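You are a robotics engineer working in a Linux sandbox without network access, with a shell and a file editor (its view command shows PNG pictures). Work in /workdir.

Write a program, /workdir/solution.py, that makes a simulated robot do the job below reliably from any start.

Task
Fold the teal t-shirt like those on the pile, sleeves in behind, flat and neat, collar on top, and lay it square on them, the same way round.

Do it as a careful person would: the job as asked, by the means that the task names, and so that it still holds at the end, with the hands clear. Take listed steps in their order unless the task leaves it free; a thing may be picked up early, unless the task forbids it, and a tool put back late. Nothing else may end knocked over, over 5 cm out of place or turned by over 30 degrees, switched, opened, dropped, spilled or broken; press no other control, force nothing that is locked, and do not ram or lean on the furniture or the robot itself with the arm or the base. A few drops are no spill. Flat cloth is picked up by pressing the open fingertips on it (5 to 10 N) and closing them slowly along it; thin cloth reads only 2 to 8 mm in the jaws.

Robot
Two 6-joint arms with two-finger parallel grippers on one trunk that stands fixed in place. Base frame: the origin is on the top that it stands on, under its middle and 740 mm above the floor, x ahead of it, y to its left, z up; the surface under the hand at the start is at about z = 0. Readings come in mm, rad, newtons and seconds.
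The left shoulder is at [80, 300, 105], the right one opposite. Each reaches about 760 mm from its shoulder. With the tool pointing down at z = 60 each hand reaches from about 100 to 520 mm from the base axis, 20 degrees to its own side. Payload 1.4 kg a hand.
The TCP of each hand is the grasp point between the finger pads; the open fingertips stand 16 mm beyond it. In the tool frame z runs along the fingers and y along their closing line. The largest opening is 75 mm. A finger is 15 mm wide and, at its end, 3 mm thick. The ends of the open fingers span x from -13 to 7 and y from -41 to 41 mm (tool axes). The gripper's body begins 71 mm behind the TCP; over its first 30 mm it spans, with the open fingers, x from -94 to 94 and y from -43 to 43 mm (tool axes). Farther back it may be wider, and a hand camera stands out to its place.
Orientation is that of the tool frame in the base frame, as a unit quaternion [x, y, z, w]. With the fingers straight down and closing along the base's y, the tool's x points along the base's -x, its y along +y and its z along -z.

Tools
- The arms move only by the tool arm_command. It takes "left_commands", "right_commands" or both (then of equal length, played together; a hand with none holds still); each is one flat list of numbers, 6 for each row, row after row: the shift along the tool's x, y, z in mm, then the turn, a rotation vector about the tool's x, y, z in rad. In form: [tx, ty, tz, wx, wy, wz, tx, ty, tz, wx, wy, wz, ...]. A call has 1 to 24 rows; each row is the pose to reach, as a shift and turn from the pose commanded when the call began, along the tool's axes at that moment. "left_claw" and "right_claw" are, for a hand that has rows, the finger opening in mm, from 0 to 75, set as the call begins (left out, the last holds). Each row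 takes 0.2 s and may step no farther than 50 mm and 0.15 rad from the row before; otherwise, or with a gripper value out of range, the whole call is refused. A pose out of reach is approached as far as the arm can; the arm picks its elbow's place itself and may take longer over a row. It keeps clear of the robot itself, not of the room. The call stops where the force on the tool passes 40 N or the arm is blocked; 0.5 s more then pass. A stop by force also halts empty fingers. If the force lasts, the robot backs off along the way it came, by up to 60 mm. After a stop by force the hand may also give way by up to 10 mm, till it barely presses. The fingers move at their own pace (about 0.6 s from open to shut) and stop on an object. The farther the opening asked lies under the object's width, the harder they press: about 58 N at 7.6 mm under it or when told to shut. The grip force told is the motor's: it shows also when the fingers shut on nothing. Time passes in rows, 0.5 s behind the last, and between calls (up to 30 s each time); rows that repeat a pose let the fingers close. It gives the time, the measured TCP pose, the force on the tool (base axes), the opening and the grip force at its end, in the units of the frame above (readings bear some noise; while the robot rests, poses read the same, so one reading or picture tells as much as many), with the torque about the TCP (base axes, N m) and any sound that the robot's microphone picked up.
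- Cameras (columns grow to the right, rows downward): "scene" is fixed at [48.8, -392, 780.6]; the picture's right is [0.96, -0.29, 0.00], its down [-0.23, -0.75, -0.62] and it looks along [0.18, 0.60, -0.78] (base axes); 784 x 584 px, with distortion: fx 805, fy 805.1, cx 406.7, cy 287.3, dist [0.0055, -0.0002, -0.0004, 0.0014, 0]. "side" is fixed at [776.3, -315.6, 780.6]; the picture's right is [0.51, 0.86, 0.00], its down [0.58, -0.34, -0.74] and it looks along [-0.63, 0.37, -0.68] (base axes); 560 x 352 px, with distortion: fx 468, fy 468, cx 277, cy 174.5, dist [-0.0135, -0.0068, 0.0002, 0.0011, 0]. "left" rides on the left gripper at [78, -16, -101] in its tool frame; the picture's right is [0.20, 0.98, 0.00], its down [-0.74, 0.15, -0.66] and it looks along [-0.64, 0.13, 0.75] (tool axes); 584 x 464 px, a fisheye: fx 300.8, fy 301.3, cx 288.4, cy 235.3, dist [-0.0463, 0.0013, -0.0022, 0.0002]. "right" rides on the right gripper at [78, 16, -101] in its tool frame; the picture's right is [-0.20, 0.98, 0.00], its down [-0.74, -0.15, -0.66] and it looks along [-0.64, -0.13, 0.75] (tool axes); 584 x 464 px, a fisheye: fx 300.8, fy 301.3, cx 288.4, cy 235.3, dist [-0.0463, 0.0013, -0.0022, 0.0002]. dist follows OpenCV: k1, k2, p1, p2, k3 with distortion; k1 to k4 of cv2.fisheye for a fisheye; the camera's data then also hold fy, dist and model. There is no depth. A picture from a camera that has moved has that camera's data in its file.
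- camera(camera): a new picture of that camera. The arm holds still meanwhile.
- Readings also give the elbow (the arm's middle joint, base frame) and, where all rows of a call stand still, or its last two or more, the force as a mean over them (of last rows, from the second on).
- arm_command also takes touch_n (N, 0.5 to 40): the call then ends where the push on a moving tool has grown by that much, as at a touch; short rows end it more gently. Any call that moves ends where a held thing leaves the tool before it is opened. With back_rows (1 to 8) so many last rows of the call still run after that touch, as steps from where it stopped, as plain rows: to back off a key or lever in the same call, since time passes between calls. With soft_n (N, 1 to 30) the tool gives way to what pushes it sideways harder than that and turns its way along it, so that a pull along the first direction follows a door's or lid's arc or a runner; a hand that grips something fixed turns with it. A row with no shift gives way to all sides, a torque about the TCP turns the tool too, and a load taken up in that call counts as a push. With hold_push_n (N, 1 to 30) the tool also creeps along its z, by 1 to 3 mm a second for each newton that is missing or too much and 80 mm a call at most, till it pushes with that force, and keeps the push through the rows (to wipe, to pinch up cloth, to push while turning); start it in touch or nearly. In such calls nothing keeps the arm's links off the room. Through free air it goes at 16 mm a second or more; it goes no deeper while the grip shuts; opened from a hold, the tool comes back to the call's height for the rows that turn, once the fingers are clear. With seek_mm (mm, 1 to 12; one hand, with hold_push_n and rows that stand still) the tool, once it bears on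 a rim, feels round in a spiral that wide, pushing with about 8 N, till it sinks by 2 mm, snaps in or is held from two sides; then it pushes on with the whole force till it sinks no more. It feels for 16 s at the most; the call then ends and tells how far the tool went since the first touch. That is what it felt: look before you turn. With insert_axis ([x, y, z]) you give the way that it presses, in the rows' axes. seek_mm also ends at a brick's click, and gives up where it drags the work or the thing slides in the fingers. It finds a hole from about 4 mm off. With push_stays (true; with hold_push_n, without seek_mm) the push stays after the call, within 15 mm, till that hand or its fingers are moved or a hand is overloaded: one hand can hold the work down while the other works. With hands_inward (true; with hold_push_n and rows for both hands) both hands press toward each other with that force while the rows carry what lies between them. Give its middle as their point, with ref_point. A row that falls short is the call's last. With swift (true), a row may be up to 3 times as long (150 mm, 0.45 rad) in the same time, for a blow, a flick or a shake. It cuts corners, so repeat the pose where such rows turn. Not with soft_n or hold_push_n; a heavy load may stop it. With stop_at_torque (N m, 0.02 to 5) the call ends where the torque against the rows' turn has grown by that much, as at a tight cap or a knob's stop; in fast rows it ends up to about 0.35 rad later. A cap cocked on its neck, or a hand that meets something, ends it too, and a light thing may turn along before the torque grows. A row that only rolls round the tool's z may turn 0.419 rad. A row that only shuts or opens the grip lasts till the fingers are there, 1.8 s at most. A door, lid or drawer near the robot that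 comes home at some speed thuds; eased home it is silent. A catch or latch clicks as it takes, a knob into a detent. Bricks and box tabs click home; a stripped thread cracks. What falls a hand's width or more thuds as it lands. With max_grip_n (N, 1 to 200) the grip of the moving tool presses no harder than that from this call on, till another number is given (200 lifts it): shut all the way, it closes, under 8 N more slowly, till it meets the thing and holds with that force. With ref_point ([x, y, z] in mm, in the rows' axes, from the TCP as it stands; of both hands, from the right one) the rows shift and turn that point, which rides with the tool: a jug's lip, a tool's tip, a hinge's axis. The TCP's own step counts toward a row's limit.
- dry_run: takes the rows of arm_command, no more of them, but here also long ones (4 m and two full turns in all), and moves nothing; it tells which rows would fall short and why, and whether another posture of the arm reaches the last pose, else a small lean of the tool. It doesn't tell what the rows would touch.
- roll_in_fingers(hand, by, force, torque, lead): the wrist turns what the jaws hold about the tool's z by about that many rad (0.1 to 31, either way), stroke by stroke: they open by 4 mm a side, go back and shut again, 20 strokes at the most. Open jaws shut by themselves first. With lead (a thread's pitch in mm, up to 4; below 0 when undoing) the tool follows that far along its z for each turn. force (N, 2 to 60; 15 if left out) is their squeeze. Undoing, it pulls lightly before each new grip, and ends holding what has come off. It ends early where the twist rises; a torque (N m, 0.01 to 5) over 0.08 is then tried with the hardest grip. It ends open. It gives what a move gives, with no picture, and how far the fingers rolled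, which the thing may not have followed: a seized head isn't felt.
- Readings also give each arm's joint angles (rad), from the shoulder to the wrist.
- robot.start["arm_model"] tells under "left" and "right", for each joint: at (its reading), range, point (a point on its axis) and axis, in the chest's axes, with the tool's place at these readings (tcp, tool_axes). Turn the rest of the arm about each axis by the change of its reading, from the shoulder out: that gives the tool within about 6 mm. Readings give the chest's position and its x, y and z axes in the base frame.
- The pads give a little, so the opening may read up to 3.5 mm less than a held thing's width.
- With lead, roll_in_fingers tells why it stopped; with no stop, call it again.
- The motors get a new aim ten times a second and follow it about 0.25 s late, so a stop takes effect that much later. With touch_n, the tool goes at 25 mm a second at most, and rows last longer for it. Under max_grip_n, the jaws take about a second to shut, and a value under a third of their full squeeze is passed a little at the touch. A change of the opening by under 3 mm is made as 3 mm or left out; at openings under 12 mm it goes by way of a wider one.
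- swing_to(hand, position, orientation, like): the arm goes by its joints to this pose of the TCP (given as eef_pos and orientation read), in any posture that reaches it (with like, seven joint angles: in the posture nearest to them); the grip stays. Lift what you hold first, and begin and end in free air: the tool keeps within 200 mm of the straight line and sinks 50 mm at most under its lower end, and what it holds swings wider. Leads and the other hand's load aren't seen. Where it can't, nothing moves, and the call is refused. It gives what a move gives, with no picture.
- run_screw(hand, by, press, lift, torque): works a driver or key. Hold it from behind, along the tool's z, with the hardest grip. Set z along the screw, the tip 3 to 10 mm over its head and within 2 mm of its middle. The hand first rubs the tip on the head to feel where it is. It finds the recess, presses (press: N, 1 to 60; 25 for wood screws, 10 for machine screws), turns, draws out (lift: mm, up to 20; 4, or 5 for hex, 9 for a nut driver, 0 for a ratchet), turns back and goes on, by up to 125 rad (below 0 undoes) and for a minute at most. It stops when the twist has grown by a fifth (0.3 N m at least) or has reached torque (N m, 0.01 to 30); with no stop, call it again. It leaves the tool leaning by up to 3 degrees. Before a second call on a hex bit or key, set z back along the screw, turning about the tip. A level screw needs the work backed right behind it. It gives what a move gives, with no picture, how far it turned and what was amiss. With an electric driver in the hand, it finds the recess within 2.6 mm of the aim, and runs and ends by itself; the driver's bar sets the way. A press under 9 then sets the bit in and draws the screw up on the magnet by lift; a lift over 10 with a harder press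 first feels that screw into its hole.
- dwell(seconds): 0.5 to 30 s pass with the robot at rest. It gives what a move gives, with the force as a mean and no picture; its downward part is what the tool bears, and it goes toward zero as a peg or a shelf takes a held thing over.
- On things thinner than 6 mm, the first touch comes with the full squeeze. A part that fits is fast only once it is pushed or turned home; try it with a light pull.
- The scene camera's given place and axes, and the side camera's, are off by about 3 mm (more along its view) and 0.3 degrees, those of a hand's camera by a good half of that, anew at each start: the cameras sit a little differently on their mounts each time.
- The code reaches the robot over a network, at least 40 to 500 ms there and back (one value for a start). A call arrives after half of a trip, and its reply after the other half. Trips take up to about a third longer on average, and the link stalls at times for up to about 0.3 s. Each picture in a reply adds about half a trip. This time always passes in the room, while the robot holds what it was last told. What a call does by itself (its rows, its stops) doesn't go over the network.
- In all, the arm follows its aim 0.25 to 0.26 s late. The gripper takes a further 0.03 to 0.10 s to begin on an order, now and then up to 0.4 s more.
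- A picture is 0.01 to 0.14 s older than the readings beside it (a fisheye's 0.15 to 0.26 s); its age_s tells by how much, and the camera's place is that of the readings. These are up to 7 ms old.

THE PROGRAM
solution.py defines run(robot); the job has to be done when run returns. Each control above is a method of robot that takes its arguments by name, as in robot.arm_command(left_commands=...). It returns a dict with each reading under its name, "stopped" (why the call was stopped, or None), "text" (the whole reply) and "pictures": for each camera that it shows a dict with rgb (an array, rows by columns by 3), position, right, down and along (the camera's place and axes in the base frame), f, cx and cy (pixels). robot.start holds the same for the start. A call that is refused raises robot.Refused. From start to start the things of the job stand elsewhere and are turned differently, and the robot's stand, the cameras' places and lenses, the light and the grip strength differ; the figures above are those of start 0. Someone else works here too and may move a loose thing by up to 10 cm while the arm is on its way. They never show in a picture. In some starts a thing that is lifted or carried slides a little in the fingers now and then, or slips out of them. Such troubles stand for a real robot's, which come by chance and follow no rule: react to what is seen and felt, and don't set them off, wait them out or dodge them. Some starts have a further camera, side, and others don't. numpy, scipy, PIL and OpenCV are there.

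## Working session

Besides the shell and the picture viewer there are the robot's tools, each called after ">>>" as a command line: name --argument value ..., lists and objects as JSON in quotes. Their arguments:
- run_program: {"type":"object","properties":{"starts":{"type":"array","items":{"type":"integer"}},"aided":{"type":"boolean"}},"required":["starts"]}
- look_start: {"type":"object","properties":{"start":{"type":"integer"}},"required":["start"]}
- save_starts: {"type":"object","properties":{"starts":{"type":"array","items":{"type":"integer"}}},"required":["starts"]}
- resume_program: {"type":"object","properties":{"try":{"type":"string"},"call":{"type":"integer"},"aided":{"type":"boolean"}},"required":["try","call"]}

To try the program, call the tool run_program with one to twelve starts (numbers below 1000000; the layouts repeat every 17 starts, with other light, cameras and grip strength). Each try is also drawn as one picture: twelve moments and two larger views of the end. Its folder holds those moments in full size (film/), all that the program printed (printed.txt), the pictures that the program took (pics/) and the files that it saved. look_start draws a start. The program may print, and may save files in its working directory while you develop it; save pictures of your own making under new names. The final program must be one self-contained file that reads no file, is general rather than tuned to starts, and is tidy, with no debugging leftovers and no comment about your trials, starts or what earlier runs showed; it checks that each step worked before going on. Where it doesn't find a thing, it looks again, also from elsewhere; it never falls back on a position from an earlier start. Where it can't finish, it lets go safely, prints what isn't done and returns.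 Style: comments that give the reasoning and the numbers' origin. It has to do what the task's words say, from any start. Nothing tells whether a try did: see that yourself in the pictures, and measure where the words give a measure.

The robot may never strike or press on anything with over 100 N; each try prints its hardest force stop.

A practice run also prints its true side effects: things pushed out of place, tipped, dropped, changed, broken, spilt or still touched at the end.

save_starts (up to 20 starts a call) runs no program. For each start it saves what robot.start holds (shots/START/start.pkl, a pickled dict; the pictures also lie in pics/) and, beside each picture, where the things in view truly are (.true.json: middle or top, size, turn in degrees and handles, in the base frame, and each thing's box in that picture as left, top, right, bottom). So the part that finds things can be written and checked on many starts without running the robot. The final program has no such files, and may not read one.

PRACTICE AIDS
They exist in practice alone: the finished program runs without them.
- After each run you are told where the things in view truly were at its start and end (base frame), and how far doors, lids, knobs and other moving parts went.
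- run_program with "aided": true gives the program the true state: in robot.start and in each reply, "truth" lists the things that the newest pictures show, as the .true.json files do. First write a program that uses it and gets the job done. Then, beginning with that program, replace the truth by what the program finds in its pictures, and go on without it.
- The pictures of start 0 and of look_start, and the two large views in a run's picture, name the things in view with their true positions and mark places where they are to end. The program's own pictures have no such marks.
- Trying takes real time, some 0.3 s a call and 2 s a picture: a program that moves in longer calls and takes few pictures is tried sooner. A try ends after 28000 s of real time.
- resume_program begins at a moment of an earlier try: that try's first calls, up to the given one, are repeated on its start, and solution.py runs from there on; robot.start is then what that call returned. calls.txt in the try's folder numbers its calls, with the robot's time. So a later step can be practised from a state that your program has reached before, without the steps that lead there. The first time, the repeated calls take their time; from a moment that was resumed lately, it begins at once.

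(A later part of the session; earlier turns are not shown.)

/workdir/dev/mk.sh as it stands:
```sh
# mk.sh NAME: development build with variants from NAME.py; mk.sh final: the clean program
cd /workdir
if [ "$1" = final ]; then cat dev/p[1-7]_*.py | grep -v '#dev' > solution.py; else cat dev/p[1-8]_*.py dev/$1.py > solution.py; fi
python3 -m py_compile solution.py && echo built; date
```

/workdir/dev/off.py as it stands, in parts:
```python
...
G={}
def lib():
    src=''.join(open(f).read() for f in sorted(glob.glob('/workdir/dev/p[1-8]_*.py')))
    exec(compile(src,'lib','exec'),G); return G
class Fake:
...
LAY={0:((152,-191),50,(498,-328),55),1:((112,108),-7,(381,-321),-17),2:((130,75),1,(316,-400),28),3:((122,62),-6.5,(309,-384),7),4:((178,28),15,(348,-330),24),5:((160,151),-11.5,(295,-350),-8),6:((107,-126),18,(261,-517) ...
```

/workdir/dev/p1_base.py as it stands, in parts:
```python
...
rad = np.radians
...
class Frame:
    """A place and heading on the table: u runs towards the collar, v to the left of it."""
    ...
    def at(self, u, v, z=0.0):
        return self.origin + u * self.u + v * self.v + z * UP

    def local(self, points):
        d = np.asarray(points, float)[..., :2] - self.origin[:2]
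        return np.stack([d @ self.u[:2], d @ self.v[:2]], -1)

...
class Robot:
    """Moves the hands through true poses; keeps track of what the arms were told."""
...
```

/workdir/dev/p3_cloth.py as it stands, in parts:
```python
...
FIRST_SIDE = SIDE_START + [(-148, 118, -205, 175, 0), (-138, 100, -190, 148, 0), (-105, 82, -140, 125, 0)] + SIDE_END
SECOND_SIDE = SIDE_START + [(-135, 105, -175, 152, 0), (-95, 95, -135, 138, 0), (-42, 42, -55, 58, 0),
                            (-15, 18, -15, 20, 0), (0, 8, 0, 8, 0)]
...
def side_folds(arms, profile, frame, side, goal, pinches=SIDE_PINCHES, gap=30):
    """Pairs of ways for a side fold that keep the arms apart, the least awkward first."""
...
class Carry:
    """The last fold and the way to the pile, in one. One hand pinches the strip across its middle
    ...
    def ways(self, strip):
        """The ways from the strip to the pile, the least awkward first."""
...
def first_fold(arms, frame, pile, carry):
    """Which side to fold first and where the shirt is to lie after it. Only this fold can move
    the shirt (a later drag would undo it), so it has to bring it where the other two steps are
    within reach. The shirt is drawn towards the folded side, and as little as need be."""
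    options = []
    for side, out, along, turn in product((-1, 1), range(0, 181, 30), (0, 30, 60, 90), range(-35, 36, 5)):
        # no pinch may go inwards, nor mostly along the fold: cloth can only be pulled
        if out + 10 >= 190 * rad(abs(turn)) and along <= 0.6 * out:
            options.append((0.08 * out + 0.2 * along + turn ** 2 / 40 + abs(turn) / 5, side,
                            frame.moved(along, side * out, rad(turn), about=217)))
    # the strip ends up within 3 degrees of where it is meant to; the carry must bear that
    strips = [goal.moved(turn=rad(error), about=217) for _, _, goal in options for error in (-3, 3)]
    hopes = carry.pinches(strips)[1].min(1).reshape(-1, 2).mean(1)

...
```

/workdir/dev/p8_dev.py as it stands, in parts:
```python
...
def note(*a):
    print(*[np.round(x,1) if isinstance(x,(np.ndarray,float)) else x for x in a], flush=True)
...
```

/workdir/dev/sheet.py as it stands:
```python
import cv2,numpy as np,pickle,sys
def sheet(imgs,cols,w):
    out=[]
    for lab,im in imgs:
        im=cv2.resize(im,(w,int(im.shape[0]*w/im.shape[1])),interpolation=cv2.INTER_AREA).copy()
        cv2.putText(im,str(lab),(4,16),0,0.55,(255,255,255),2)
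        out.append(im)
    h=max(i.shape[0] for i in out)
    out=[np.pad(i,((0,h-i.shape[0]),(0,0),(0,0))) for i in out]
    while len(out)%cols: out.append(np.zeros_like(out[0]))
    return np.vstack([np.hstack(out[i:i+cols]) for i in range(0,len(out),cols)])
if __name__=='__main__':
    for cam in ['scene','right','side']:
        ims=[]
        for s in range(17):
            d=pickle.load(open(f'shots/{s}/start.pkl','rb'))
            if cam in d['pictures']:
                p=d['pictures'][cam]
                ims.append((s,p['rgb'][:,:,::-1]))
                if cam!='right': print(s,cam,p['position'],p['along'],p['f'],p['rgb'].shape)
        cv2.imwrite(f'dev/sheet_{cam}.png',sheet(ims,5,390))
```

```bash
cd /workdir/dev; cat p4_job.py
```

```text
# ---------------------------------------------------------------- the job

# Poses for look_pose. The first three show the table's middle from postures as different as the
# folds will use, which is what the calibration needs; the others show it farther out.
FIRST_LOOKS = [(15, 330, 125, 35), (55, 170, 130, -35), (30, 400, 100, 10, 20)]
WIDER_LOOKS = [(25, 250, 220, 0, 20), (-20, 250, 220, 0, 10), (-60, 250, 220, 0, 10)]
TWO_PLIES = 2.3     # the jaws read under 2 mm on one ply of the shirt and 2.9 or more on both
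EMPTY = 0.8         # and under this on none
TRIES = 3


class Job:
    def __init__(self, robot):
        self.bot = Robot(robot)
        self.arms = self.bot.arms
        self.folded = []        # the sides that lie folded under
        self.shirt = None       # the latest sighting of the shirt
        self.pile = None        # the pile's frame
        self.carrier = None     # the arm nearer to the pile
        self.holding = []       # the ways of the hands that hold cloth
        self.left_to_do = "the shirt is not folded and not on the pile"

    # ---- looking

    def look_around(self, poses):
        views = []
        for pose in poses:
            self.bot.travel({h: look_pose(arm, *pose) for h, arm in self.arms.items()}, claws=dict.fromkeys(HANDS, 0))
            views += [self.bot.look(h) for h in HANDS]
        return views

    def look_down_on(self, arm, points, lowest=130):
        """One hand looks, with its fingers shut and the other hand out of the way."""
        goals = {h: other.park for h, other in self.arms.items()}
        self.bot.travel({**goals, arm.name: vantage(arm, np.array(points), lowest)}, claws=dict.fromkeys(HANDS, 0))
        return self.bot.look(arm.name)

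    def find_shirt(self):
        """Find the spread shirt, and with its known outline calibrate the arms and cameras."""
        views = [View(picture, self.arms.get(camera)) for camera, picture in self.bot.reply["pictures"].items()]
        cameras = list(self.bot.reply["pictures"])
        for poses in (FIRST_LOOKS, FIRST_LOOKS + WIDER_LOOKS):
            views += self.look_around(poses)
            frame, cover = shirt_outline().find(views, rad(np.arange(0, 360, 5)))
            self.shirt = shirt_outline().fit(views, calibrate(views, self.arms, frame))
            note("shirt", self.shirt.frame, cover * 100, self.shirt.match * 100); keep("first", views)  #dev
            if cover > 0.5 and self.shirt.match > 0.6:
                self.bot.mounts.update({c: view.own for c, view in zip(cameras, views) if c in self.bot.mounts})
                return views
            for arm in self.arms.values():
                arm.error = Arm.ERROR_MEAN.copy()
            cameras = list(self.bot.mounts)
            views = [self.bot.look(c) for c in cameras]
        raise GiveUp("no spread teal shirt was found")

    def survey(self, frame, states):
        """See where the shirt lies now, and in which of these states of folding. If it isn't
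        plainly seen near the frame, look again where it seems to be, higher and with all cameras."""
        for attempt in range(TRIES):
            points = [frame.at(u, v, 10) for u in (95, 220, 345) for v in (-100, 0, 100)]
            views = [self.look_down_on(arm, points, 130 + 40 * attempt) for arm in self.arms.values()]
            views += [self.bot.look(c) for c in self.bot.mounts if attempt]
            sightings = []
            for folded in states:
                rough, cover = shirt_outline(folded).find(views, frame.yaw + rad(np.arange(-40, 41, 5)))
                seen = shirt_outline(folded).fit(views, rough)
                sightings.append((seen.match * min(cover / 0.7, 1), seen, folded))
                note("  survey", folded, seen.frame, cover * 100, seen.match * 100, [seen.loose_corners(s)[:, 1].round() for s in folded])  #dev
            score, seen, folded = max(sightings, key=lambda s: s[0])
            keep("a%d" % (len(states[0]) - 1), views); picture("a%d" % (len(states[0]) - 1), views, seen.frame, (-60, 500), (-280, 280), 10); true_corners(self.bot, seen.frame)  #dev
            near = length(seen.frame.at(220, 0) - frame.at(220, 0)) < 60
            if score > (0.6 if near and attempt < TRIES - 1 else 0.45) and (near or attempt):
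                self.shirt, self.folded = seen, folded
                return
            frame = seen.frame if score > 0.2 else frame
        raise GiveUp("the shirt no longer lies flat enough to be folded")

    def pile_in(self, views):
        """The pile's frame in these views, and whether it is sure. The collar's notch and the
        sloping shoulders tell its ends apart: the wrong way round misses by 1 mm more on average."""
        frame, cover = PILE.find(views, rad(np.arange(0, 180, 6)))
        both = [PILE.fit(views, frame.moved(turn=turn)) for turn in (0, np.pi)]
        miss = [np.minimum(abs(seen.misses), 8).sum() / max(len(seen.misses), 1) for seen in both]
        seen = both[np.argmin(miss)]
        note("  pile", seen.frame, cover * 100, seen.match * 100, np.array(miss) * 10)  #dev
        if cover < 0.2:     # the print's yellow sun covers less than that
            return None, False
        return (seen.frame, abs(miss[0] - miss[1]) > 0.4) if seen.match > 0.7 else (frame, False)

    def pile_views(self, frame, z):
        """Two views from the carrying hand; what its fingers hide in one shows in the other."""
        return [self.look_down_on(self.carrier, [frame.at(u, v, z) for u, v in (
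            (-125, -105), (125, 105), (0, 0), (125 * s, -105 * s), (125 * s, 0), (0, -105 * s))], 150) for s in (-1, 1)]

    def find_pile(self, guess):
        for _ in range(TRIES + 1):
            if guess is None:
                views = self.look_around(WIDER_LOOKS) + [self.bot.look(c) for c in self.bot.mounts]
                guess = self.pile_in(views)[0]
                continue
            self.carrier = min(self.arms.values(), key=lambda arm: length(arm.base - guess.origin))
            frame, sure = self.pile_in(self.pile_views(guess, PILE_TOP))
            if sure and length(frame.origin - guess.origin) < 60:
                self.pile = frame
                return
            guess = frame
        raise GiveUp("the pile was not found")

    def shirt_moved(self, hands):
        """A last look before a pinch, for someone may have moved the shirt since the survey."""
        views = [self.bot.look(c) for c in (*hands, "scene")]
        seen = self.shirt.outline.stiff().fit(views, self.shirt.frame)
        note("  hover", seen.shift(self.shirt.frame), seen.match * 100, len(seen.misses), self.shirt.frame.local(seen.frame.at(206, 0)) - [206, 0], np.degrees(wrap(seen.frame.yaw - self.shirt.frame.yaw))); keep("hover%d" % len(self.folded), views); true_corners(self.bot, self.shirt.frame, "hov")  #dev
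        return seen.match < 0.45 or seen.shift(self.shirt.frame) > 18

    # ---- handling cloth

    def approach(self, plans, opening):
        """Go to hover over the first plan's pinch that the robot's own check passes too."""
        for plan in islice(plans, 6):
            there = self.bot.travel({w.name: hover(w.poses[0]) for w in plan}, claws={w.name: opening for w in plan})
            rows = {w.name: [w.arm.pressing(w.poses[0], 10), *map(w.arm.for_motors, w.poses[::len(w.poses) // 23 + 1])]
                    for w in plan}
            note(" plan", there, [(w.name, round(w.cost), w.poses[0][0].round().tolist(), round(np.degrees(bearing(-w.poses[0][1][:, 0]))), round(np.degrees(np.arccos(min(1, -w.poses[0][1][2, 2]))))) for w in plan])  #dev
            if there and "fall short" not in self.bot.robot.dry_run(**self.bot.commands(rows))["text"]:
                return plan
        raise GiveUp("the hands can't reach the places to pinch")

    def pinch(self, plan, opening, newtons):
        """Press the open fingertips on the cloth and shut them along it. A hand that gets less
        than the shirt's front and back tries again, pressing harder."""
        todo, self.holding = list(plan), list(plan)
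        for push in np.linspace(newtons, 10, TRIES):
            rows = self.bot.rows({w.name: [raised(w.poses[0], 18), raised(w.poses[0], 7)] for w in todo}, 20)
            for w in todo:
                above, pressing = rows[w.name][-1], w.arm.pressing(w.poses[0], push)
                rows[w.name] += [between(above, pressing, t) for t in (0.35, 0.7, 1)]
            if not self.bot.play(rows):
                break
            self.bot.hold(rows, claws=dict.fromkeys(rows, 0))
            note("   shut", [(w.name, (w.arm.pose[0] - w.poses[0][0]).round().tolist(), w.arm.gap, float(w.arm.force[2])) for w in todo])  #dev
            todo = [w for w in todo if w.arm.gap < TWO_PLIES]
            if not todo:
                return True
            self.bot.move({w.name: [raised(w.poses[0], 18)] for w in todo}, step=6, claws={w.name: opening for w in todo}, rest=2)
        self.let_go()
        return False

    def follow(self, plan, first, last, step=32, rest=0):
        """Run the ways' poses first to last. True if that went through with the cloth still held."""
        whole = self.bot.move({w.name: w.poses[first:last] for w in plan}, step, rest=rest)
        return whole and all(w.arm.gap > EMPTY for w in plan)

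    def got_to(self, way, first, last):
        """The number of the pose at which a hand was stopped."""
        return first + int(np.argmin([length(p - way.arm.pose[0]) for p, _ in way.poses[first:last]]))

    def put_back(self, plan, last):
        """Lay the cloth down again along the way it came, so that it lies as it lay."""
        at = self.got_to(plan[0], 0, last)
        self.bot.move({w.name: w.poses[at:0:-1] + [raised(w.poses[0], 5)] for w in plan}, 32)
        self.let_go()

    def let_go(self, out=None):
        """Open just enough to free the cloth, since the fingers lie in its fold, and draw out."""
        claws = {w.name: 28 for w in self.holding if w.arm.gap < 28}
        out = out or {w.name: [hover(w.arm.pose)] for w in self.holding}
        self.holding = []
        self.bot.hold(out, claws)
        self.bot.move(out, 30)

    def lay_down(self, plan, first):
        """The way's end. A stop is no reason to leave the cloth in the air: it goes on from there."""
        if not self.follow(plan, first, -2):
            self.follow(plan, self.got_to(plan[0], first, -2), -2)
        note("   down", [(w.name, (w.arm.pose[0] - w.poses[-3][0]).round().tolist(), w.arm.gap) for w in plan], self.bot.reply["clock"])  #dev
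        self.let_go({w.name: w.poses[-2:] for w in plan})

    # ---- the steps

    def fold_side(self):
        frame, pinches = self.shirt.frame, SIDE_PINCHES.copy()
        if self.folded:
            # what the first side came out too wide or narrow, the second makes up for in part
            profile, side, goal = SECOND_SIDE, -self.folded[0], frame
            widths = abs(self.shirt.loose_corners(-side)[:, 1])
            pinches[:, 1] += np.clip(0.7 * (np.array(FOLDED)[:, 1] - widths), -8, 8)
        else:
            profile = FIRST_SIDE
            side, goal = first_fold(self.arms, frame, self.pile, Carry(self.carrier, self.pile))
        note("side", side, (frame.local(goal.at(217, 0)) - [217, 0]).round(), np.degrees(wrap(goal.yaw - frame.yaw)), pinches[:, 1], self.bot.reply["clock"])  #dev
        plan = self.approach(side_folds(self.arms, profile, frame, side, goal, pinches), SIDE_OPENING)
        if self.shirt_moved(HANDS) or not self.pinch(plan, SIDE_OPENING, 7):
            return self.survey(frame, [self.folded])
        top = int(np.argmax([p[2] for p, _ in plan[1].poses])) + 1
        if not self.follow(plan, 1, top):
            self.put_back(plan, top)
            return self.survey(frame, [self.folded])
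        self.lay_down(plan, top)
        self.survey(goal, [self.folded + [side], self.folded])

    def carry(self):
        """Fold the strip in half on its way to the pile. True once it is let go there."""
        self.find_pile(self.pile)
        strip = self.shirt.axis()
        note("carry", strip, self.bot.reply["clock"])  #dev
        plan = self.approach(([way] for way in Carry(self.carrier, self.pile).ways(strip)), Carry.OPENING)
        way = plan[0]
        note("   grip flip %d pitch %.0f" % (way.grip // 11 * 2 - 1, Carry.PITCHES[way.grip]), ' '.join('%d/%d' % x if x[1] else '%d' % x[0] for x in way.info))  #dev
        if self.shirt_moved([way.name]) or not self.pinch(plan, Carry.OPENING, 8):
            self.survey(strip, [self.folded])
            return False
        # the pauses and the slower rows let the hanging shirt's swing die down
        if not (self.follow(plan, 1, way.lifted, rest=2) and self.follow(plan, way.lifted, way.over, 22, rest=3)):
            self.put_back(plan, way.over)
            self.survey(strip, [self.folded])
            return False
        way = self.follow_pile(way, strip)
        self.lay_down([way], way.over)
        return True

    def follow_pile(self, way, strip):
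        """The pile shows beside the hanging shirt. If it has been moved, go on to its new place."""
        views = [self.bot.look(way.name), self.bot.look("scene")]
        seen = PILE.fit(views, self.pile)
        note("  over", self.pile.local(seen.frame.origin), np.degrees(seen.frame.yaw - self.pile.yaw), seen.match * 100, len(seen.misses)); keep("over", views)  #dev
        if seen.match > 0.5 and seen.shift(self.pile) < 20:
            return way
        rough, cover = PILE.find(views, self.pile.yaw + rad(np.arange(-40, 41, 5)))
        seen = PILE.fit(views, rough)
        if cover < 0.3 or seen.match < 0.6 or seen.shift(self.pile) < 20:
            return way
        self.pile = seen.frame
        for other in Carry(way.arm, self.pile).ways(strip):
            if other.grip == way.grip:
                self.follow([other], other.over - 1, other.over, 22, rest=3)
                return other
        self.put_back([way], way.over)
        raise GiveUp("the pile was moved out of the hand's reach")

    def faults(self):
        """What is amiss with the packet on the pile, by the measures of a neat fold."""
        views = self.pile_views(self.pile, 52)
        seen = PACKET.fit(views, self.pile)
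        corners = self.pile.local([seen.frame.at(u, v) for u, v in seen.outline.corners[:, :2]])
        low, high = corners.min(0), corners.max(0)
        keep("end", views); picture("end", views, self.pile, (-200, 200), (-200, 200), 60, seen); true_corners(self.bot, self.pile)  #dev
        note("RESULT", low, high, "near", seen.outline.corners[PACKET.corners[:, 0] < -100, :2].round().tolist(), "turn", np.degrees(wrap(seen.axis().yaw - self.pile.yaw)), "match", seen.match * 100, "out", int(np.sum(seen.misses > 15)), self.bot.reply["clock"])  #dev
        checks = [(seen.match > 0.6, "the shirt does not lie as a smooth, square packet on the pile"),
                  (abs(high - low - PILE_SIZE).max() < 25, "the packet's size is over 25 mm from the pile's"),
                  (abs(np.r_[high - PILE_SIZE / 2, low + PILE_SIZE / 2]).max() < 25, "an edge is over 25 mm from the pile's"),
                  (np.mean(seen.misses > 15) < 0.03, "cloth sticks out of the packet")]
        return [fault for good, fault in checks if not good]

    def work(self):
        views = self.find_shirt()
        self.find_pile(self.pile_in(views)[0])
        for _ in range(3 + TRIES):      # three steps, and some that have to be done again
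            if len(self.folded) < 2:
                self.fold_side()
                self.left_to_do = "%d of 2 sides are folded, and the shirt is not on the pile" % len(self.folded)
            elif self.carry():
                self.left_to_do = "the shirt is laid on the pile but not checked"
                self.left_to_do = "; ".join(self.faults())
                return
        raise GiveUp("the cloth could not be kept hold of")

    def finish(self):
        """Put down what is still held, and take the hands clear."""
        if self.holding:
            self.bot.move({w.name: [w.arm.eased(raised(w.arm.pose, min(PILE_TOP + 30 - w.arm.pose[0][2], 0)))]
                           for w in self.holding}, 25)
            self.let_go()
        self.bot.travel({h: arm.park for h, arm in self.arms.items()})


def run(robot):
    begin(robot)  #dev
    job = Job(robot)
    try:
        job.work()
    except (GiveUp, robot.Refused) as reason:
        job.left_to_do += " (%s)" % reason
    finally:
        try:
            job.finish()
        except robot.Refused as reason:
            print("The hands could not be drawn back:", reason)
    print("Not done: " + job.left_to_do if job.left_to_do else "The shirt lies folded on the pile.")
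```

```bash
cd /workdir/dev; cat p2_see.py; cat p8_dev.py; cat e28.py; cat sum.sh; cat own.sh; cat t29.py; cat off.py | head -40
```

```text
# ---------------------------------------------------------------- seeing

class View:
    """A picture, sorted into teal cloth, yellow cloth and bare top, with its camera."""

    def __init__(self, picture, arm=None):
        self.picture, self.arm = picture, arm
        self.place = np.array(picture["position"], float)
        self.axes = np.array([picture[k] for k in ("right", "down", "along")], float)
        self.error_map = arm.error_map(arm.q) if arm else None
        self.own = np.zeros(6)      # this picture's own shift and turn, beyond its arm's error
        r, g, b = cv2.split(cv2.GaussianBlur(picture["rgb"].astype(np.float32), (0, 0), 0.8))
        total = r + g + b + 30      # the 30 keeps the grain of dark parts from counting as colour
        # Shares of the brightness hold under shadows and exposure. Green less red: teal 0.1 to
        # 0.3, the top -0.08 to -0.2, the robot near 0. Green less blue: yellow over 0.2.
        self.green, self.warm, self.bright = (g - r) / total, (g - b) / total, total
        self.teal = (self.green > 0.06) & (self.warm > -0.05) & (total > 95)
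        self.yellow = (self.warm + self.green > 0.125) & (self.green < 0.02) & (total > 150)
        self.bare = (self.green < -0.055) & (self.warm + self.green < 0.07) & (total > 110)

    def camera(self):
        """The camera's true place and axes."""
        e = self.own.copy()
        if self.arm:
            a = self.error_map @ self.arm.error
            e += np.r_[a[:3] + np.cross(a[3:], self.place), a[3:]]
        return self.place + e[:3], self.axes @ rot(e[3:]).T

    def lens(self, x, y, z):
        """Directions in the camera's axes to pixels."""
        p = self.picture
        k = p.get("dist", np.zeros(5))
        if p.get("model") == "fisheye":
            r = np.hypot(x, y)
            t = np.arctan2(r, z)
            s = t * (1 + t**2 * (k[0] + t**2 * (k[1] + t**2 * (k[2] + t**2 * k[3])))) / np.maximum(r, 1e-9)
            a, b, seen = x * s, y * s, t < 1.04      # the lens's circle ends at about 61 degrees
        else:
            x, y = x / np.maximum(z, 1e-3), y / np.maximum(z, 1e-3)
            r = np.minimum(x * x + y * y, 2.0)
            s = 1 + r * (k[0] + r * (k[1] + r * k[4]))
            a = x * s + 2 * k[2] * x * y + k[3] * (r + 2 * x * x)
            b = y * s + 2 * k[3] * x * y + k[2] * (r + 2 * y * y)
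            seen = r < 2.0
        return np.where(seen, p["f"] * a + p["cx"], -9), np.where(seen, p.get("fy", p["f"]) * b + p["cy"], -9)

    def rays(self, pixels):
        """Pixels to unit directions in the camera's axes."""
        p = self.picture
        K = np.array([[p["f"], 0, p["cx"]], [0, p.get("fy", p["f"]), p["cy"]], [0, 0, 1.0]])
        if len(pixels) == 0:
            return np.zeros((0, 3))
        undo = cv2.fisheye.undistortPoints if p.get("model") == "fisheye" else cv2.undistortPoints
        flat = undo(np.asarray(pixels, float)[:, None], K, np.asarray(p.get("dist", np.zeros(5)), float))[:, 0]
        d = np.c_[flat, np.ones(len(flat))]
        return d / np.linalg.norm(d, axis=1)[:, None]

    def sample(self, image, points):
        """The image's values where these points of the room appear; 0 outside the picture."""
        place, axes = self.camera()
        x, y = self.lens(*np.moveaxis((points - place) @ axes.T, -1, 0))
        return cv2.remap(image.astype(np.float32), x.astype(np.float32), y.astype(np.float32), cv2.INTER_LINEAR)

    def rim(self, colour):
        """Rays, in the camera's axes, to where that cloth ends against what it lies on (not where
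        it is hidden). The loose bound lies halfway between cloth and top, in the blur's middle."""
        def near(mask, size):
            return cv2.dilate(mask.astype(np.uint8), np.ones((size, size), np.uint8)) > 0
        if colour == "teal":
            loose, under = self.green > 0.02, self.bare | self.yellow
        else:
            loose, under = (self.warm + self.green > 0.09) & (self.green < 0.02), self.bare
        core = cv2.morphologyEx(getattr(self, colour).astype(np.uint8), cv2.MORPH_OPEN, np.ones((3, 3), np.uint8))
        rows, columns = np.nonzero(loose & near(~loose, 3) & near(core, 5) & near(under, 7))
        rays = self.rays(np.c_[columns, rows])
        return rays[(rays @ self.camera()[1])[:, 2] < -0.35]     # flatter rays are too unsure


def on_level(eyes, rays, z):
    """Where rays from these eyes meet the level z."""
    return eyes + rays * ((z - eyes[..., 2]) / np.minimum(rays[:, 2], -1e-3))[:, None]


def grid(frame, u, v, z, cell):
    """Points of a level patch: rows go along u, columns along v."""
    a, b = np.meshgrid(np.arange(*u, cell), np.arange(*v, cell), indexing="ij")
    return frame.origin + a[..., None] * frame.u + b[..., None] * frame.v + z * UP


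def vote(views, points, colour):
    """For each point +1 where the views show that colour, -1 for another, 0 where none sees it.
    A view counts the more, the more steeply it looks down on the point."""
    total, weight = 0.0, 1e-3
    for view in views:
        d = points - view.camera()[0]
        steep = (d[..., 2] ** 2 / (d ** 2).sum(-1)) ** 2
        known = view.sample(view.teal | view.yellow | view.bare, points) * steep
        total = total + 2 * view.sample(getattr(view, colour), points) * steep - known
        weight = weight + known
    return total / weight


class Outline:
    """The outline of a piece of cloth. Its corners go round clockwise; each is a row of u, v, the
    rim's height there, and the spreads by which it may lie elsewhere along u and v."""

    def __init__(self, colour, corners):
        self.colour, self.corners = colour, np.array(corners, float)
        sides = np.roll(self.corners[:, :2], -1, 0) - self.corners[:, :2]
        counts = length(sides).astype(int) + 1
        side = np.repeat(np.arange(len(sides)), counts)
        t = np.concatenate([np.arange(n) / n for n in counts])[:, None]
        one = np.eye(len(sides))
        self.shares = one[side] * (1 - t) + np.roll(one, -1, 0)[side] * t      # of each corner in each point
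        self.points = self.shares @ self.corners[:, :3]
        self.normals = unit(sides)[side, ::-1] * [-1, 1]
        self.tree = cKDTree(self.points[:, :2])

    @classmethod
    def of_halves(cls, colour, left, right):
        """Both halves are given as if on the left, from the bottom to the top."""
        return cls(colour, [(u, -v, *rest) for u, v, *rest in right[::-1] if v] + left)

    def stiff(self):
        return Outline(self.colour, self.corners * [1, 1, 1, 0, 0])

    def offsets(self, local):
        """How far outside the outline points lie, their plain distance, and its nearest points."""
        distance, i = self.tree.query(local)
        return ((local - self.points[i, :2]) * self.normals[i]).sum(1), distance, i

    def find(self, views, yaws):
        """The rough frame, among these headings, in which the outline best covers its colour, and
        how well: 1 where all inside shows that colour."""
        cell, u, v = 8.0, (-300, 1000), (-1000, 1000)
        points = grid(Frame((0, 0), 0), u, v, self.corners[:, 2].mean(), cell)
        seen = vote(views, points, self.colour).astype(np.float32)
        middle = self.points[:, :2].mean(0)
        corners = self.corners[:, :2] - middle
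        half = int(length(corners).max() / cell) + 2
        best = (-np.inf, None)
        for yaw in yaws:
            turned = corners @ rot([0, 0, yaw])[:2, :2].T / cell + half
            shape = np.zeros((2 * half + 1,) * 2, np.float32)
            cv2.fillPoly(shape, [np.round(turned[:, ::-1] * 16).astype(np.int32)], 1.0, shift=4)
            _, score, _, (j, i) = cv2.minMaxLoc(cv2.matchTemplate(seen, shape, cv2.TM_CCORR))
            if score > best[0]:
                centre = Frame((u[0] + (i + half) * cell, v[0] + (j + half) * cell), yaw)
                best = (score, Frame(centre.at(*-middle), yaw), score / shape.sum())
        return best[1:]

    def fit(self, views, frame):
        """Draw the frame and the loose corners onto the rim that the views show."""
        rays = [view.rim(self.colour) @ view.camera()[1] for view in views]
        rays = [r[::len(r) // 600 + 1] for r in rays]
        eyes = np.repeat([view.camera()[0] for view in views], [len(r) for r in rays], 0)
        rays = np.vstack(rays)
        loose = self.corners[:, 3:] > 0
        middle = self.points[:, 0].mean()
        stiffness = np.r_[1e-3, 1e-3, 10, self.corners[:, 3:][loose] ** -2.0]
        outline, z = self, self.corners[:, 2].mean()
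        for tolerance in (30, 30, 20, 15, 10, 7, 5, 5):
            local = frame.local(on_level(eyes, rays, z))
            miss, distance, i = outline.offsets(local)
            n, z = outline.normals[i], outline.points[i, 2]
            J = np.c_[n, (local[:, 0] - middle) * n[:, 1] - local[:, 1] * n[:, 0],
                      (outline.shares[i, :, None] * n[:, None])[:, loose]]
            # neighbouring points err alike, so each is given 15 mm; far ones belong to other things
            weight = 1 / 15 ** 2 / (1 + (distance / tolerance) ** 2) ** 2
            off = np.r_[0, 0, 0, (outline.corners - self.corners)[:, :2][loose]]
            step = np.linalg.solve(J.T @ (J * weight[:, None]) + np.diag(stiffness),
                                   J.T @ (weight * miss) - stiffness * off)
            frame = frame.moved(*step[:3], about=middle)
            corners = outline.corners.copy()
            corners[:, :2][loose] += step[3:]
            outline = Outline(self.colour, corners)
        return Sighting(frame, outline, miss[distance < 120])


class Sighting:
    """An outline where it was seen, and how far outside it the rim's points lie."""

    def __init__(self, frame, outline, misses):
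        self.frame, self.outline, self.misses = frame, outline, misses
        self.match = float(np.sum(abs(misses) < 8) / max(len(misses), 100))     # few points prove little

    def loose_corners(self, side):
        """The u and v of the lower and upper end of a folded side (1 left, -1 right)."""
        c = self.outline.corners
        c = c[(c[:, 4] > 0) & (c[:, 1] * side > 0), :2]
        return c[np.argsort(c[:, 0])]

    def axis(self):
        """The frame midway between two folded sides."""
        low, high = (self.loose_corners(1) + self.loose_corners(-1)) / 2
        slope = (high[1] - low[1]) / (high[0] - low[0])
        return self.frame.moved(0, low[1] - slope * low[0], np.arctan(slope))

    def shift(self, other):
        """The farthest that a corner lies from where another frame would have it."""
        return max(length(self.frame.at(u, v) - other.at(u, v)) for u, v in self.outline.corners[:, :2])


# Outlines in mm, measured in pictures. The shirt's start at the middle of its hem.
CLOTH_Z = 4.0       # the height of the spread shirt's rim
SPREAD = [(u, v, CLOTH_Z, 0, 0) for u, v in         # hem corner, armpit, sleeve's end, shoulder seam
          [(0, 166), (261, 167), (246, 203), (336, 260), (397, 162)]]
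COLLAR = [(u, v, CLOTH_Z, 0, 0) for u, v in [(436, 64), (448, 54), (439, 44), (434, 24), (433, 0)]]
FOLDED = [(0, 65, 13, 0, 10), (424, 87, 13, 0, 10)]     # a side that is folded under: a roll, seen at 13 mm
# The top shirt of the pile, from its middle: bottom fold, side, shoulder, collar.
PILE_HALF = [(u, v, 27, 0, 0) for u, v in [(-113, 0), (-111, 45), (-105, 81), (-93, 87), (-30, 90), (78, 92),
                                           (89, 89), (99, 62), (109, 51), (102, 38), (98, 15), (97, 0)]]
PILE = Outline.of_halves("yellow", PILE_HALF, PILE_HALF)
PILE_SIZE = np.array([229.0, 189.0])
PILE_TOP = 42.0
# The folded shirt on the pile, from the pile's middle. Its four corners may lie anywhere near.
PACKET_HALF = [(-113, 78, 58, 20, 20), (92, 90, 55, 10, 20)] + [(u - 329, v, 58, 0, 0) for u, v, *_ in COLLAR]
PACKET = Outline.of_halves("teal", PACKET_HALF, PACKET_HALF)


def shirt_outline(folded=()):
    """The shirt with these sides folded under."""
    return Outline.of_halves("teal", *((FOLDED if side in folded else SPREAD) + COLLAR for side in (1, -1)))


def calibrate(views, arms, frame):
    """Fit the shirt's frame, both arms' errors and each picture's own small error together, so
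    that the rims in all pictures fall on the outline. Gives the frame."""
    shirt = shirt_outline()
    rims = [v.rim("teal") for v in views]
    rims = [r[::len(r) // 250 + 1] for r in rims]
    first = {h: 3 + 12 * i for i, h in enumerate(HANDS)}
    size = 27 + 6 * len(views)
    # a fixed camera is good to 3 mm and 0.3 degrees (robot's data); a hand's adds its joints' play
    own = [[1.5] * 3 + [.007] * 3 if v.arm else [3.0] * 3 + [.005] * 3 for v in views]
    spread = np.r_[1e3, 1e3, 10, Arm.ERROR_SPREAD, Arm.ERROR_SPREAD, np.ravel(own)]
    for tolerance in (30, 30, 20, 15, 10, 7, 5, 4, 3, 3, 3, 3):
        off = np.r_[0, 0, 0, np.ravel([arms[h].error - Arm.ERROR_MEAN for h in HANDS]),
                    np.ravel([v.own for v in views])]
        H, g = np.diag(spread ** -2.0), -off / spread ** 2
        for k, (view, rays) in enumerate(zip(views, rims)):
            if len(rays) < 20:
                continue
            eye, axes = view.camera()
            points = on_level(eye, rays @ axes, CLOTH_Z)
            miss, distance, i = shirt.offsets(frame.local(points))
            n, d = shirt.normals[i] @ [frame.u, frame.v], points - eye
            pull = n - np.outer((n * d).sum(1) / d[:, 2], UP)   # the miss's change as the ray shifts
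            J = np.zeros((len(miss), size))
            J[:, :2], J[:, 2] = -n[:, :2], -np.cross(points - frame.origin, n)[:, 2]
            J[:, 27 + 6 * k:33 + 6 * k] = np.c_[pull, np.cross(d, pull)]
            if view.arm:
                at = first[view.arm.name]
                J[:, at:at + 12] = np.c_[pull, np.cross(points, pull)] @ view.error_map
            # neighbouring rim points err alike: each is given 5 mm, more where the ray lies flat
            weight = 1 / (25 * (pull ** 2).sum(1)) / (1 + (distance / tolerance) ** 2) ** 2
            H, g = H + J.T @ (J * weight[:, None]), g - J.T @ (weight * miss)
        step = np.linalg.solve(H, g)
        frame = Frame(frame.origin[:2] + step[:2], frame.yaw + step[2])
        for h in HANDS:
            arms[h].error = arms[h].error + step[first[h]:first[h] + 12]
        for k, view in enumerate(views):
            view.own = view.own + step[27 + 6 * k:33 + 6 * k]
    return frame


def look_pose(arm, azimuth, reach, z, spin=0.0, pitch=0.0):
    """A pose by its bearing from the arm's foot (degrees, towards the other arm) and distance."""
    yaw = -arm.side * rad(azimuth)
    return arm.base + reach * heading(yaw) + z * UP, tool(yaw - arm.side * rad(spin), rad(pitch))


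def vantage(arm, points, lowest=130):
    """The pose from which a hand's camera looks most steeply down on all these points. The camera
    sits at (78, -16 on the left hand, -117) from the fingertips; it sees from 1 degree before the
    tool's axis up to the shut fingers, and 45 degrees to each side."""
    toward = bearing(points.mean(0) - arm.base)
    reach, aside, z, lean, spin = (a.ravel() for a in np.meshgrid(
        np.arange(150, 560, 30), rad(np.arange(-24, 25, 8)), lowest + np.arange(0, 100, 30),
        rad(np.arange(0, 37, 9)), rad(np.arange(-90, 91, 30))))
    out = heading(toward + aside)
    tips = arm.base + reach[:, None] * out + z[:, None] * UP
    R = rot(lean[:, None] * np.cross(out, UP)) @ rot((toward + aside + spin)[:, None] * UP) @ tool(0.0)
    eye = np.array([78, -16 * arm.side, -117])
    rays = points - (tips + R @ eye)[:, None]
    x, y, ahead = np.moveaxis(rays @ R, -1, 0)
    beside, behind = eye[1] - eye[0] * y / np.minimum(x, -1), eye[2] - eye[0] * ahead / np.minimum(x, -1)
    seen = (x < -0.02 * ahead) & (abs(y) < ahead) & ((behind > 15) | (abs(beside) > 20 - 0.8 * behind) & (behind > -50))
    score = (seen * (1 - unit(rays)[..., 2])).mean(1) - 0.02 * abs(spin)
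    order = np.argsort(-score * arm.reaches((tips, R)))[:200]
    best = order[np.argmax(arm.free(arm.balls((tips[order], R[order]))) > 20)]
    return tips[best], R[best]


import os, pickle, time
LOG=[]
def note(*a):
    print(*[np.round(x,1) if isinstance(x,(np.ndarray,float)) else x for x in a], flush=True)
def variant():
    return int(os.getcwd().split('start')[-1].split('_')[0])
def keep(name,views): pickle.dump([(v.picture,v.camera()) for v in views],open(name+'.pkl','wb'))
def true_corners(bot,f,tag="own"):
    T={t['name']:t for t in (bot.seen or [])}; t=T.get('teal t-shirt'); y=T.get('folded yellow t-shirt')
    if t: note('   '+tag,f.local(np.array(t['own_corners'])).round().astype(int).tolist(),'z',[int(c[2]) for c in t['own_corners']],'neck',f.local(np.array(t['neck'])).round().astype(int),'top',t['top_z'],'pile',f.local(y['centre']).round() if y else '', t.get('size'), f.local(t['centre']).round() if 'centre' in t else '')
def picture(name,views,f,u,v,z,seen=None):
    im=topdown(views,f,u,v,z)
    if seen is not None:
        for a,b in PILE.points[::6,:2]: cv2.circle(im,(int(v[1]-b),int(u[1]-a)),0,(0,0,0),-1)
    cv2.imwrite(name+'.png',im)
def begin(robot):
    import sys; sys.stdout=open('log.txt','w')
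    if 'vary' in globals(): vary(variant())
def topdown(views,frame,u=(-80,520),v=(-320,320),z=4,cell=1.):
    P=grid(frame,u,v,z,cell); tot=0; w=1e-9
    for vw in views:
        d=P-vw.camera()[0]; s=(d[...,2]**2/(d**2).sum(-1))**4/(d**2).sum(-1)*1e5*vw.picture['f']**2/9e4
        ok=(vw.bright>150)&((abs(vw.green)>.04)|(vw.warm>.12)|((vw.bright>560)&bool(vw.arm)))
        k=(vw.sample(ok,P)*s)**2
        tot=tot+vw.sample(vw.picture['rgb'],P)*k[...,None]; w=w+k
    im=(tot/w[...,None]).astype('u1')[::-1,::-1,::-1].copy()
    for a in np.arange(np.ceil(u[0]/50)*50,u[1],50):
        for b in np.arange(np.ceil(v[0]/50)*50,v[1],50): cv2.drawMarker(im,(int((v[1]-b)/cell)-1,int((u[1]-a)/cell)-1),(255,255,255) if a and b else (0,0,255),0,5)
    return im
T=PILE_TOP; H=Carry.HANG; HI=Carry.HIGH
LAYS={'now':Carry.LAY,
 'comb':[(150,HI-10,0),(155,T+H-30,0),(75,T+H-45,10),(-10,T+108,20),(-74,T+34,40),(-90,T+20,40)],
 'taut':[(118,HI,0),(122,T+H-12,0),(45,T+163,10),(-26,T+110,20),(-77,T+34,40),(-90,T+20,40)],
 'slack':[(112,HI,0),(108,T+H-12,0),(78,T+128,10),(5,T+66,20),(-68,T+30,40),(-90,T+20,40)]}
def follow_pile(self,way,strip):
    names=list(LAYS); n=variant(); names=names[n//17%4:]+names[:n//17%4]
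    for i,nm in enumerate(names+names[:1]):
        C=type('C',(Carry,),{'LAY':LAYS[nm]})(way.arm,self.pile)
        C.costs=np.where(np.arange(22)==way.grip,C.costs,np.inf)
        o=next(C.ways(strip),None)
        if o is None: note('LAND',nm,'none'); continue
        self.follow([o],o.over-1,o.over,22,rest=3)
        if i==4: return o
        ok=self.follow([o],o.over,-2)
        v=self.bot.look(way.name); keep('land_'+nm,[v]); cv2.imwrite('land%d.png'%i,v.picture['rgb'][...,::-1])
        note('LAND',nm,ok,[x[0] for x in o.info[3:]]); true_corners(self.bot,self.pile,'lnd')
        self.bot.move({o.name:o.poses[-3:o.over-2:-1]},32)
    return way
Job.follow_pile=follow_pile
cd /workdir; for d in runs/$1_start*; do n=${d##*start}; python3 - $d/log.txt $n <<'P'
import sys,re
L=open(sys.argv[1]).read().split('\n'); n=int(sys.argv[2]); g=lambda k:[l for l in L if l.strip().startswith(k)]
sq=lambda s:re.sub(r'\s+',' ',s).replace('.]',']').replace('. ',' ').replace('[ ','[').replace('array','').replace('(','').replace(')','')
sv=[l for l in g('survey') if re.match(r'\s*survey \[-?1, -?1\]',l)]
gaps=[re.findall(r'\], ([\d.]+), ',l) for l in g('shut')]
print(n,'L%d'%(n%17),*[sq(l) for l in g('variant')],sq(g('side')[0])[5:].rsplit('[',1)[0] if g('side') else '','| strip',sq(sv[-1].split('deg)')[1]) if sv else '','| gap',' '.join('/'.join(x) for x in gaps),'|',sq(g('grip')[-1])[5:] if g('grip') else '')
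for l in g('RESULT'): print('     ',sq(l)[7:],'top',*re.findall(r'top ([\d.]+)',g('own')[-1] if g('own') else ''))
for l in L:
    if re.search('cut short|Not done|Error',l): print('     !',l[:200])
P
done
cd /workdir; for d in runs/$1_start*; do python3 - $d/log.txt ${d##*start} <<'P'
import sys,re
L=open(sys.argv[1]).read().split('\n')
o=[l for l in L if l.strip().startswith('own')]
s=[l for l in L if l.startswith('side')]
out=[]
for l in o:
    c=eval(re.search(r'own (\[\[.*?\]\])',l).group(1)); t=re.search(r'top ([\d.]+)',l).group(1)
    out.append('hem %4d %4d slv R(%3d %4d) L(%3d %4d) top %2.0f'%(c[1][1],c[0][1],*c[2],*c[3],float(t)))
print(sys.argv[2],re.sub(r'\s+','',s[0][5:]).split('[')[1].rstrip(']'),' | '.join(out))
P
done
import sys,re,glob,numpy as np
num=lambda s:[float(x) for x in re.findall(r'-?\d+\.?\d*',s)]
for run in sys.argv[1:]:
  for d in sorted(glob.glob(f'/workdir/runs/{run}_start*')):
    L=[l.strip() for l in open(d+'/log.txt')]; n=int(d.split('start')[-1]); g=lambda k:[l for l in L if l.startswith(k)]
    if not g('RESULT'): continue
    h=num(g('hover')[-1]); r=num(g('RESULT')[0]); o=num(g('over')[0]); gr=num(g('grip')[0]); sh=num(g('shut')[-1]); dn=num(g('down')[-1])
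    ow=g('own'); nk=num(re.search(r'neck (\[.*?\])',ow[-1]).group(1)); nk1=num(re.search(r'neck (\[.*?\])',ow[-2]).group(1)); pl=num(re.search(r'pile (\[.*?\])',ow[-1]).group(1))
    c=num(ow[-1].split('None')[1]); c1=num(ow[-2].split('None')[1])
    print(n,'L%2d'%(n%17),'flip %2d pitch %3d roll %d'%(gr[0],gr[1],gr[6]),'hover v %5.1f yaw %4.1f'%(h[4],h[5]),'over v %4.1f'%o[1],'| gap %.1f'%sh[3],'| sh c %5.1f w %3.0f near c %5.1f'%((r[1]+r[3])/2,r[3]-r[1],(r[5]+r[7])/2),'neck',nk,'strip neck/c',nk1[1],c1[1],'c',c,'pile',pl)
# offline helper: loads the library and a saved start
import pickle,glob,sys,numpy as np,time
G={}
def lib():
    src=''.join(open(f).read() for f in sorted(glob.glob('/workdir/dev/p[1-8]_*.py')))
    exec(compile(src,'lib','exec'),G); return G
class Fake:
    def __init__(s,n): s.start=pickle.load(open(f'/workdir/shots/{n}/start.pkl','rb'))
LAY={0:((152,-191),50,(498,-328),55),1:((112,108),-7,(381,-321),-17),2:((130,75),1,(316,-400),28),3:((122,62),-6.5,(309,-384),7),4:((178,28),15,(348,-330),24),5:((160,151),-11.5,(295,-350),-8),6:((107,-126),18,(261,-517),-26),7:((226,-108),57,(423,-302),74),8:((165,82),2,(352,-386),22),9:((156,14),18,(365,-392),-10),10:((108,-17),11.5,(287,-400),-28),11:((160,0),17,(299,-408),14),12:((151,-200),56,(421,-280),66),13:((161,-45),40,(475,-335),77),14:((174,164),-20,(318,-377),-8),15:((159,132),-19,(271,-352),25),16:((156,22),-12,(338,-437),5)}
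```

```bash
cd /workdir/dev; cat t20.py; cat t34.py; cat t31.py; cat t23.py
```

```text
from off import *
globals().update(lib())
for n in map(int,sys.argv[1:]):
    L=LAY[n]; bot=Robot(Fake(n)); A=bot.arms; f=Frame(L[0],rad(L[1])); pile=Frame(L[2],rad(L[3]))
    t0=time.time(); C=Carry(A["right"],pile)
    try: s,g=first_fold(A,f,pile,C)
    except GiveUp: g=None
    t=time.time()-t0
    if g is None: print(n,'none',t); continue
    w=next(C.ways(g)); c=[[round(x.cost) for x in next(side_folds(A,*k))] for k in ((FIRST_SIDE,f,s,g),(SECOND_SIDE,g,-s,g))]
    print(n,'side',s,'shift',(f.local(g.at(217,0))-[217,0]).round(),'turn %.0f'%np.degrees(g.yaw-f.yaw),g,c,'carry %.0f flip %d pitch %.0f'%(w.cost,w.grip//11*2-1,C.PITCHES[w.grip]),'least %.0f t %.1f'%(C.costs.min(),t))
from off import *
globals().update(lib())
for n in (0,12,7,13,2,10):
    L=LAY[n]; A=Robot(Fake(n)).arms; f=Frame(L[0],rad(L[1])); pile=Frame(L[2],rad(L[3]))
    if n==13: f=f.moved(0,-90,rad(10),217)
    if n==2: f=f.moved(0,-90,rad(20),217)
    C=Carry(A['right'],pile)
    Carry.PP=200
    for w in sorted(C.ways(f),key=lambda w:w.grip): print(n,w.grip//11*2-1,C.PITCHES[w.grip],round(w.cost),' '.join('%d/%d'%x if x[1] else '%d'%x[0] for x in w.info))
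import sys,re,glob,pickle,numpy as np
from off import lib
G=lib(); globals().update(G)
num=lambda s:[float(x) for x in re.findall(r'-?\d+\.?\d*',s)]
M=Rotation.from_matrix(np.array([[-0.20,0.98,0],[-0.74,-0.15,-0.66],[-0.64,-0.13,0.75]])).as_matrix()
for run in sys.argv[1:]:
  for d in sorted(glob.glob(f'/workdir/runs/{run}_start*')):
    L=[l.strip() for l in open(d+'/log.txt')]; n=int(d.split('start')[-1]); g=lambda k:[l for l in L if l.startswith(k)]
    try: h=pickle.load(open(d+'/hover2.pkl','rb'))[0]; o=pickle.load(open(d+'/over.pkl','rb'))[0]
    except Exception: continue
    s=num(g('carry')[-1]); strip=Frame(s[:2],rad(s[2])); p=num(g('pile')[-1]); pile=Frame(p[:2],rad(p[2]))
    Rh=h[1][1].T@M; Ro=o[1][1].T@M; gr=num(g('grip')[0])
    c=Rh.T@strip.v; w=Ro@c
    tip=o[1][0]-Ro@np.array([78,16,-117])
    zl=np.array([strip.u,strip.v,UP])@Rh
    nk=num(re.search(r'neck (\[.*?\])',g('own')[-1]).group(1))
    print(n,'L%2d'%(n%17),'flip %2d pitch %3d'%(gr[0],gr[1]),'hover: lean u %4.1f v %5.1f skew %4.1f'%(np.degrees(zl[0,2]),np.degrees(zl[1,2]),np.degrees(zl[1,1])*gr[0]),'| hang: left end up %5.1f yaw %5.1f'%(np.degrees(np.arcsin(w[2])),np.degrees(wrap(bearing(w)-pile.yaw-np.pi/2))),'roll %3.0f'%np.degrees(np.arcsin(Ro[:,2]@pile.u)),'tip',pile.local(tip).round(),tip[2].round(),'neck',nk)
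import pickle,glob,sys,cv2,numpy as np
from sheet import sheet
items=[]
for d in sorted(glob.glob('/workdir/runs/%s_start*'%sys.argv[1])):
    try: V=pickle.load(open(d+'/over.pkl','rb'))
    except: continue
    im=V[int(sys.argv[2])][0]['rgb'][...,::-1]
    items.append((d[-3:],im.copy()))
cv2.imwrite('v.png',sheet(items,4,400))
```

```bash
cd /workdir/dev; cat > e29.py <<'E'
def vary(n):
    k=n//17%3
    note('variant',['base','pitch','tow'][k])
    if k==1: Carry.PP,Carry.RP=200,100
    if k==2: globals()['MIN_OUT']=60
MIN_OUT=0
E
sed -i 's/range(0, 181, 30), (0, 30, 60, 90)/range(globals().get("MIN_OUT", 0), 181, 30), (0, 30, 60, 90)/' p3_cloth.py
cat > t35.py <<'E'
from off import *
globals().update(lib())
for n in map(int,sys.argv[1:]):
  for k in range(3):
    Carry.PP,Carry.RP=(200,100) if k==1 else (12,300); G['MIN_OUT']=60 if k==2 else 0
    L=LAY[n]; bot=Robot(Fake(n)); A=bot.arms; f=Frame(L[0],rad(L[1])); pile=Frame(L[2],rad(L[3]))
    t0=time.time(); C=Carry(A["right"],pile)
    try: s,g=first_fold(A,f,pile,C)
    except GiveUp: g=None
    t=time.time()-t0
    if g is None: print(n,'none',t); continue
    w=next(C.ways(g)); c=[[round(x.cost) for x in next(side_folds(A,*k))] for k in ((FIRST_SIDE,f,s,g),(SECOND_SIDE,g,-s,g))]
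    print(n,k,'side',s,'shift',(f.local(g.at(217,0))-[217,0]).round(),'turn %.0f'%np.degrees(g.yaw-f.yaw),g,c,'carry %.0f flip %d pitch %.0f'%(w.cost,w.grip//11*2-1,C.PITCHES[w.grip]),' '.join('%d/%d'%x if x[1] else '%d'%x[0] for x in w.info),'t %.1f'%t)
E
python3 t35.py 0 12 7 13 2 10 15
```

```text
0 0 side -1 shift [ 0. -0.] turn 0 (152, -191, 50.0 deg) [[7, 32], [6, 8]] carry 20 flip -1 pitch 6 0 20 30 60 60 30 40 40 t 0.9
0 1 side -1 shift [  0. -30.] turn 0 (175, -210, 50.0 deg) [[7, 35], [6, 10]] carry 27 flip -1 pitch 30 0 20 30 40 30 20 40 40 t 1.2
0 2 side -1 shift [  0. -60.] turn 0 (198, -230, 50.0 deg) [[8, 39], [6, 11]] carry 20 flip -1 pitch 6 0 20 30 60 60 30 40 40 t 0.9
12 0 side -1 shift [ 0. -0.] turn 0 (151, -200, 56.0 deg) [[7, 7], [24, 7]] carry 14 flip -1 pitch 6 0 20 30 50 40 20 40 40 t 0.8
12 1 side 1 shift [ 0. -0.] turn 0 (151, -200, 56.0 deg) [[24, 9], [6, 5]] carry 18 flip -1 pitch 30 0 20 30 30 10 20 40 40 t 1.1
12 2 side 1 shift [ 0. 60.] turn 5 (117, -176, 61.0 deg) [[45, 9], [6, 6]] carry 14 flip -1 pitch 6 0 20 30 50 40 20 40 40 t 1.6
7 0 side -1 shift [0. 0.] turn 0 (226, -108, 57.0 deg) [[1, 9], [1, 8]] carry 19 flip -1 pitch 6 10 20 40 60 50 20 40 40 t 0.7
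7 1 side -1 shift [  0. -30.] turn 0 (251, -124, 57.0 deg) [[1, 12], [1, 10]] carry 20 flip -1 pitch 30 10 20 40 20 10 20 40 40 t 0.9
7 2 side 1 shift [-0. 60.] turn 0 (176, -75, 57.0 deg) [[1, 11], [1, 5]] carry 19 flip -1 pitch 6 10 20 40 60 50 20 40 40 t 0.8
13 0 side -1 shift [  0. -60.] turn 0 (200, -91, 40.0 deg) [[3, 20], [1, 11]] carry 34 flip -1 pitch 6 10 20 40 80 70 20/-5 30 30 t 0.7
13 1 side -1 shift [   0. -120.] turn 10 (265, -164, 50.0 deg) [[3, 30], [1, 13]] carry 24 flip -1 pitch 30 10 20 30 30/-5 20 20 40 40 t 1.2
13 2 side -1 shift [  0. -60.] turn 0 (200, -91, 40.0 deg) [[3, 20], [1, 11]] carry 34 flip -1 pitch 6 10 20 40 80 70 20/-5 30 30 t 0.6
2 0 side -1 shift [   0. -120.] turn 15 (140, -101, 16.0 deg) [[7, 42], [2, 20]] carry 10 flip -1 pitch 0 0 20 30 40 30 20 20 10 t 1.6
2 1 side -1 shift [   0. -120.] turn 15 (140, -101, 16.0 deg) [[7, 42], [2, 20]] carry 27 flip -1 pitch 0 0 20 30 40 30 20 30 30 t 3.6
2 2 side -1 shift [   0. -120.] turn 15 (140, -101, 16.0 deg) [[7, 42], [2, 20]] carry 10 flip -1 pitch 0 0 20 30 40 30 20 20 10 t 1.6
10 0 side -1 shift [0. 0.] turn 0 (108, -17, 11.5 deg) [[5, 33], [3, 12]] carry 13 flip 1 pitch 6 0 20 40 30 20 20 20 10 t 0.9
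10 1 side -1 shift [0. 0.] turn 0 (108, -17, 11.5 deg) [[5, 33], [3, 12]] carry 27 flip 1 pitch 18 0 10 30 30 30 20 20 10 t 1.7
10 2 side -1 shift [  0. -60.] turn 0 (120, -76, 11.5 deg) [[5, 37], [3, 20]] carry 10 flip 1 pitch 0 0 20 40 30 30 20 20 10 t 0.9
15 0 side -1 shift [  90. -150.] turn 20 (183, -114, 1.0 deg) [[14, 39], [11, 54]] carry 20 flip -1 pitch -6 0 10 30 40 30 20 0 -10 t 12.8
15 1 side -1 shift [   0. -150.] turn 25 (100, -103, 6.0 deg) [[29, 49], [3, 24]] carry 49 flip -1 pitch -18 0 10 20 50 40 30 10 0 t 7.7
15 2 side -1 shift [  90. -150.] turn 20 (183, -114, 1.0 deg) [[14, 39], [11, 54]] carry 20 flip -1 pitch -6 0 10 30 40 30 20 0 -10 t 14.0
```

```bash
cd /workdir/dev; sh mk.sh e29
```

```text
built
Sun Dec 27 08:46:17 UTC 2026
```

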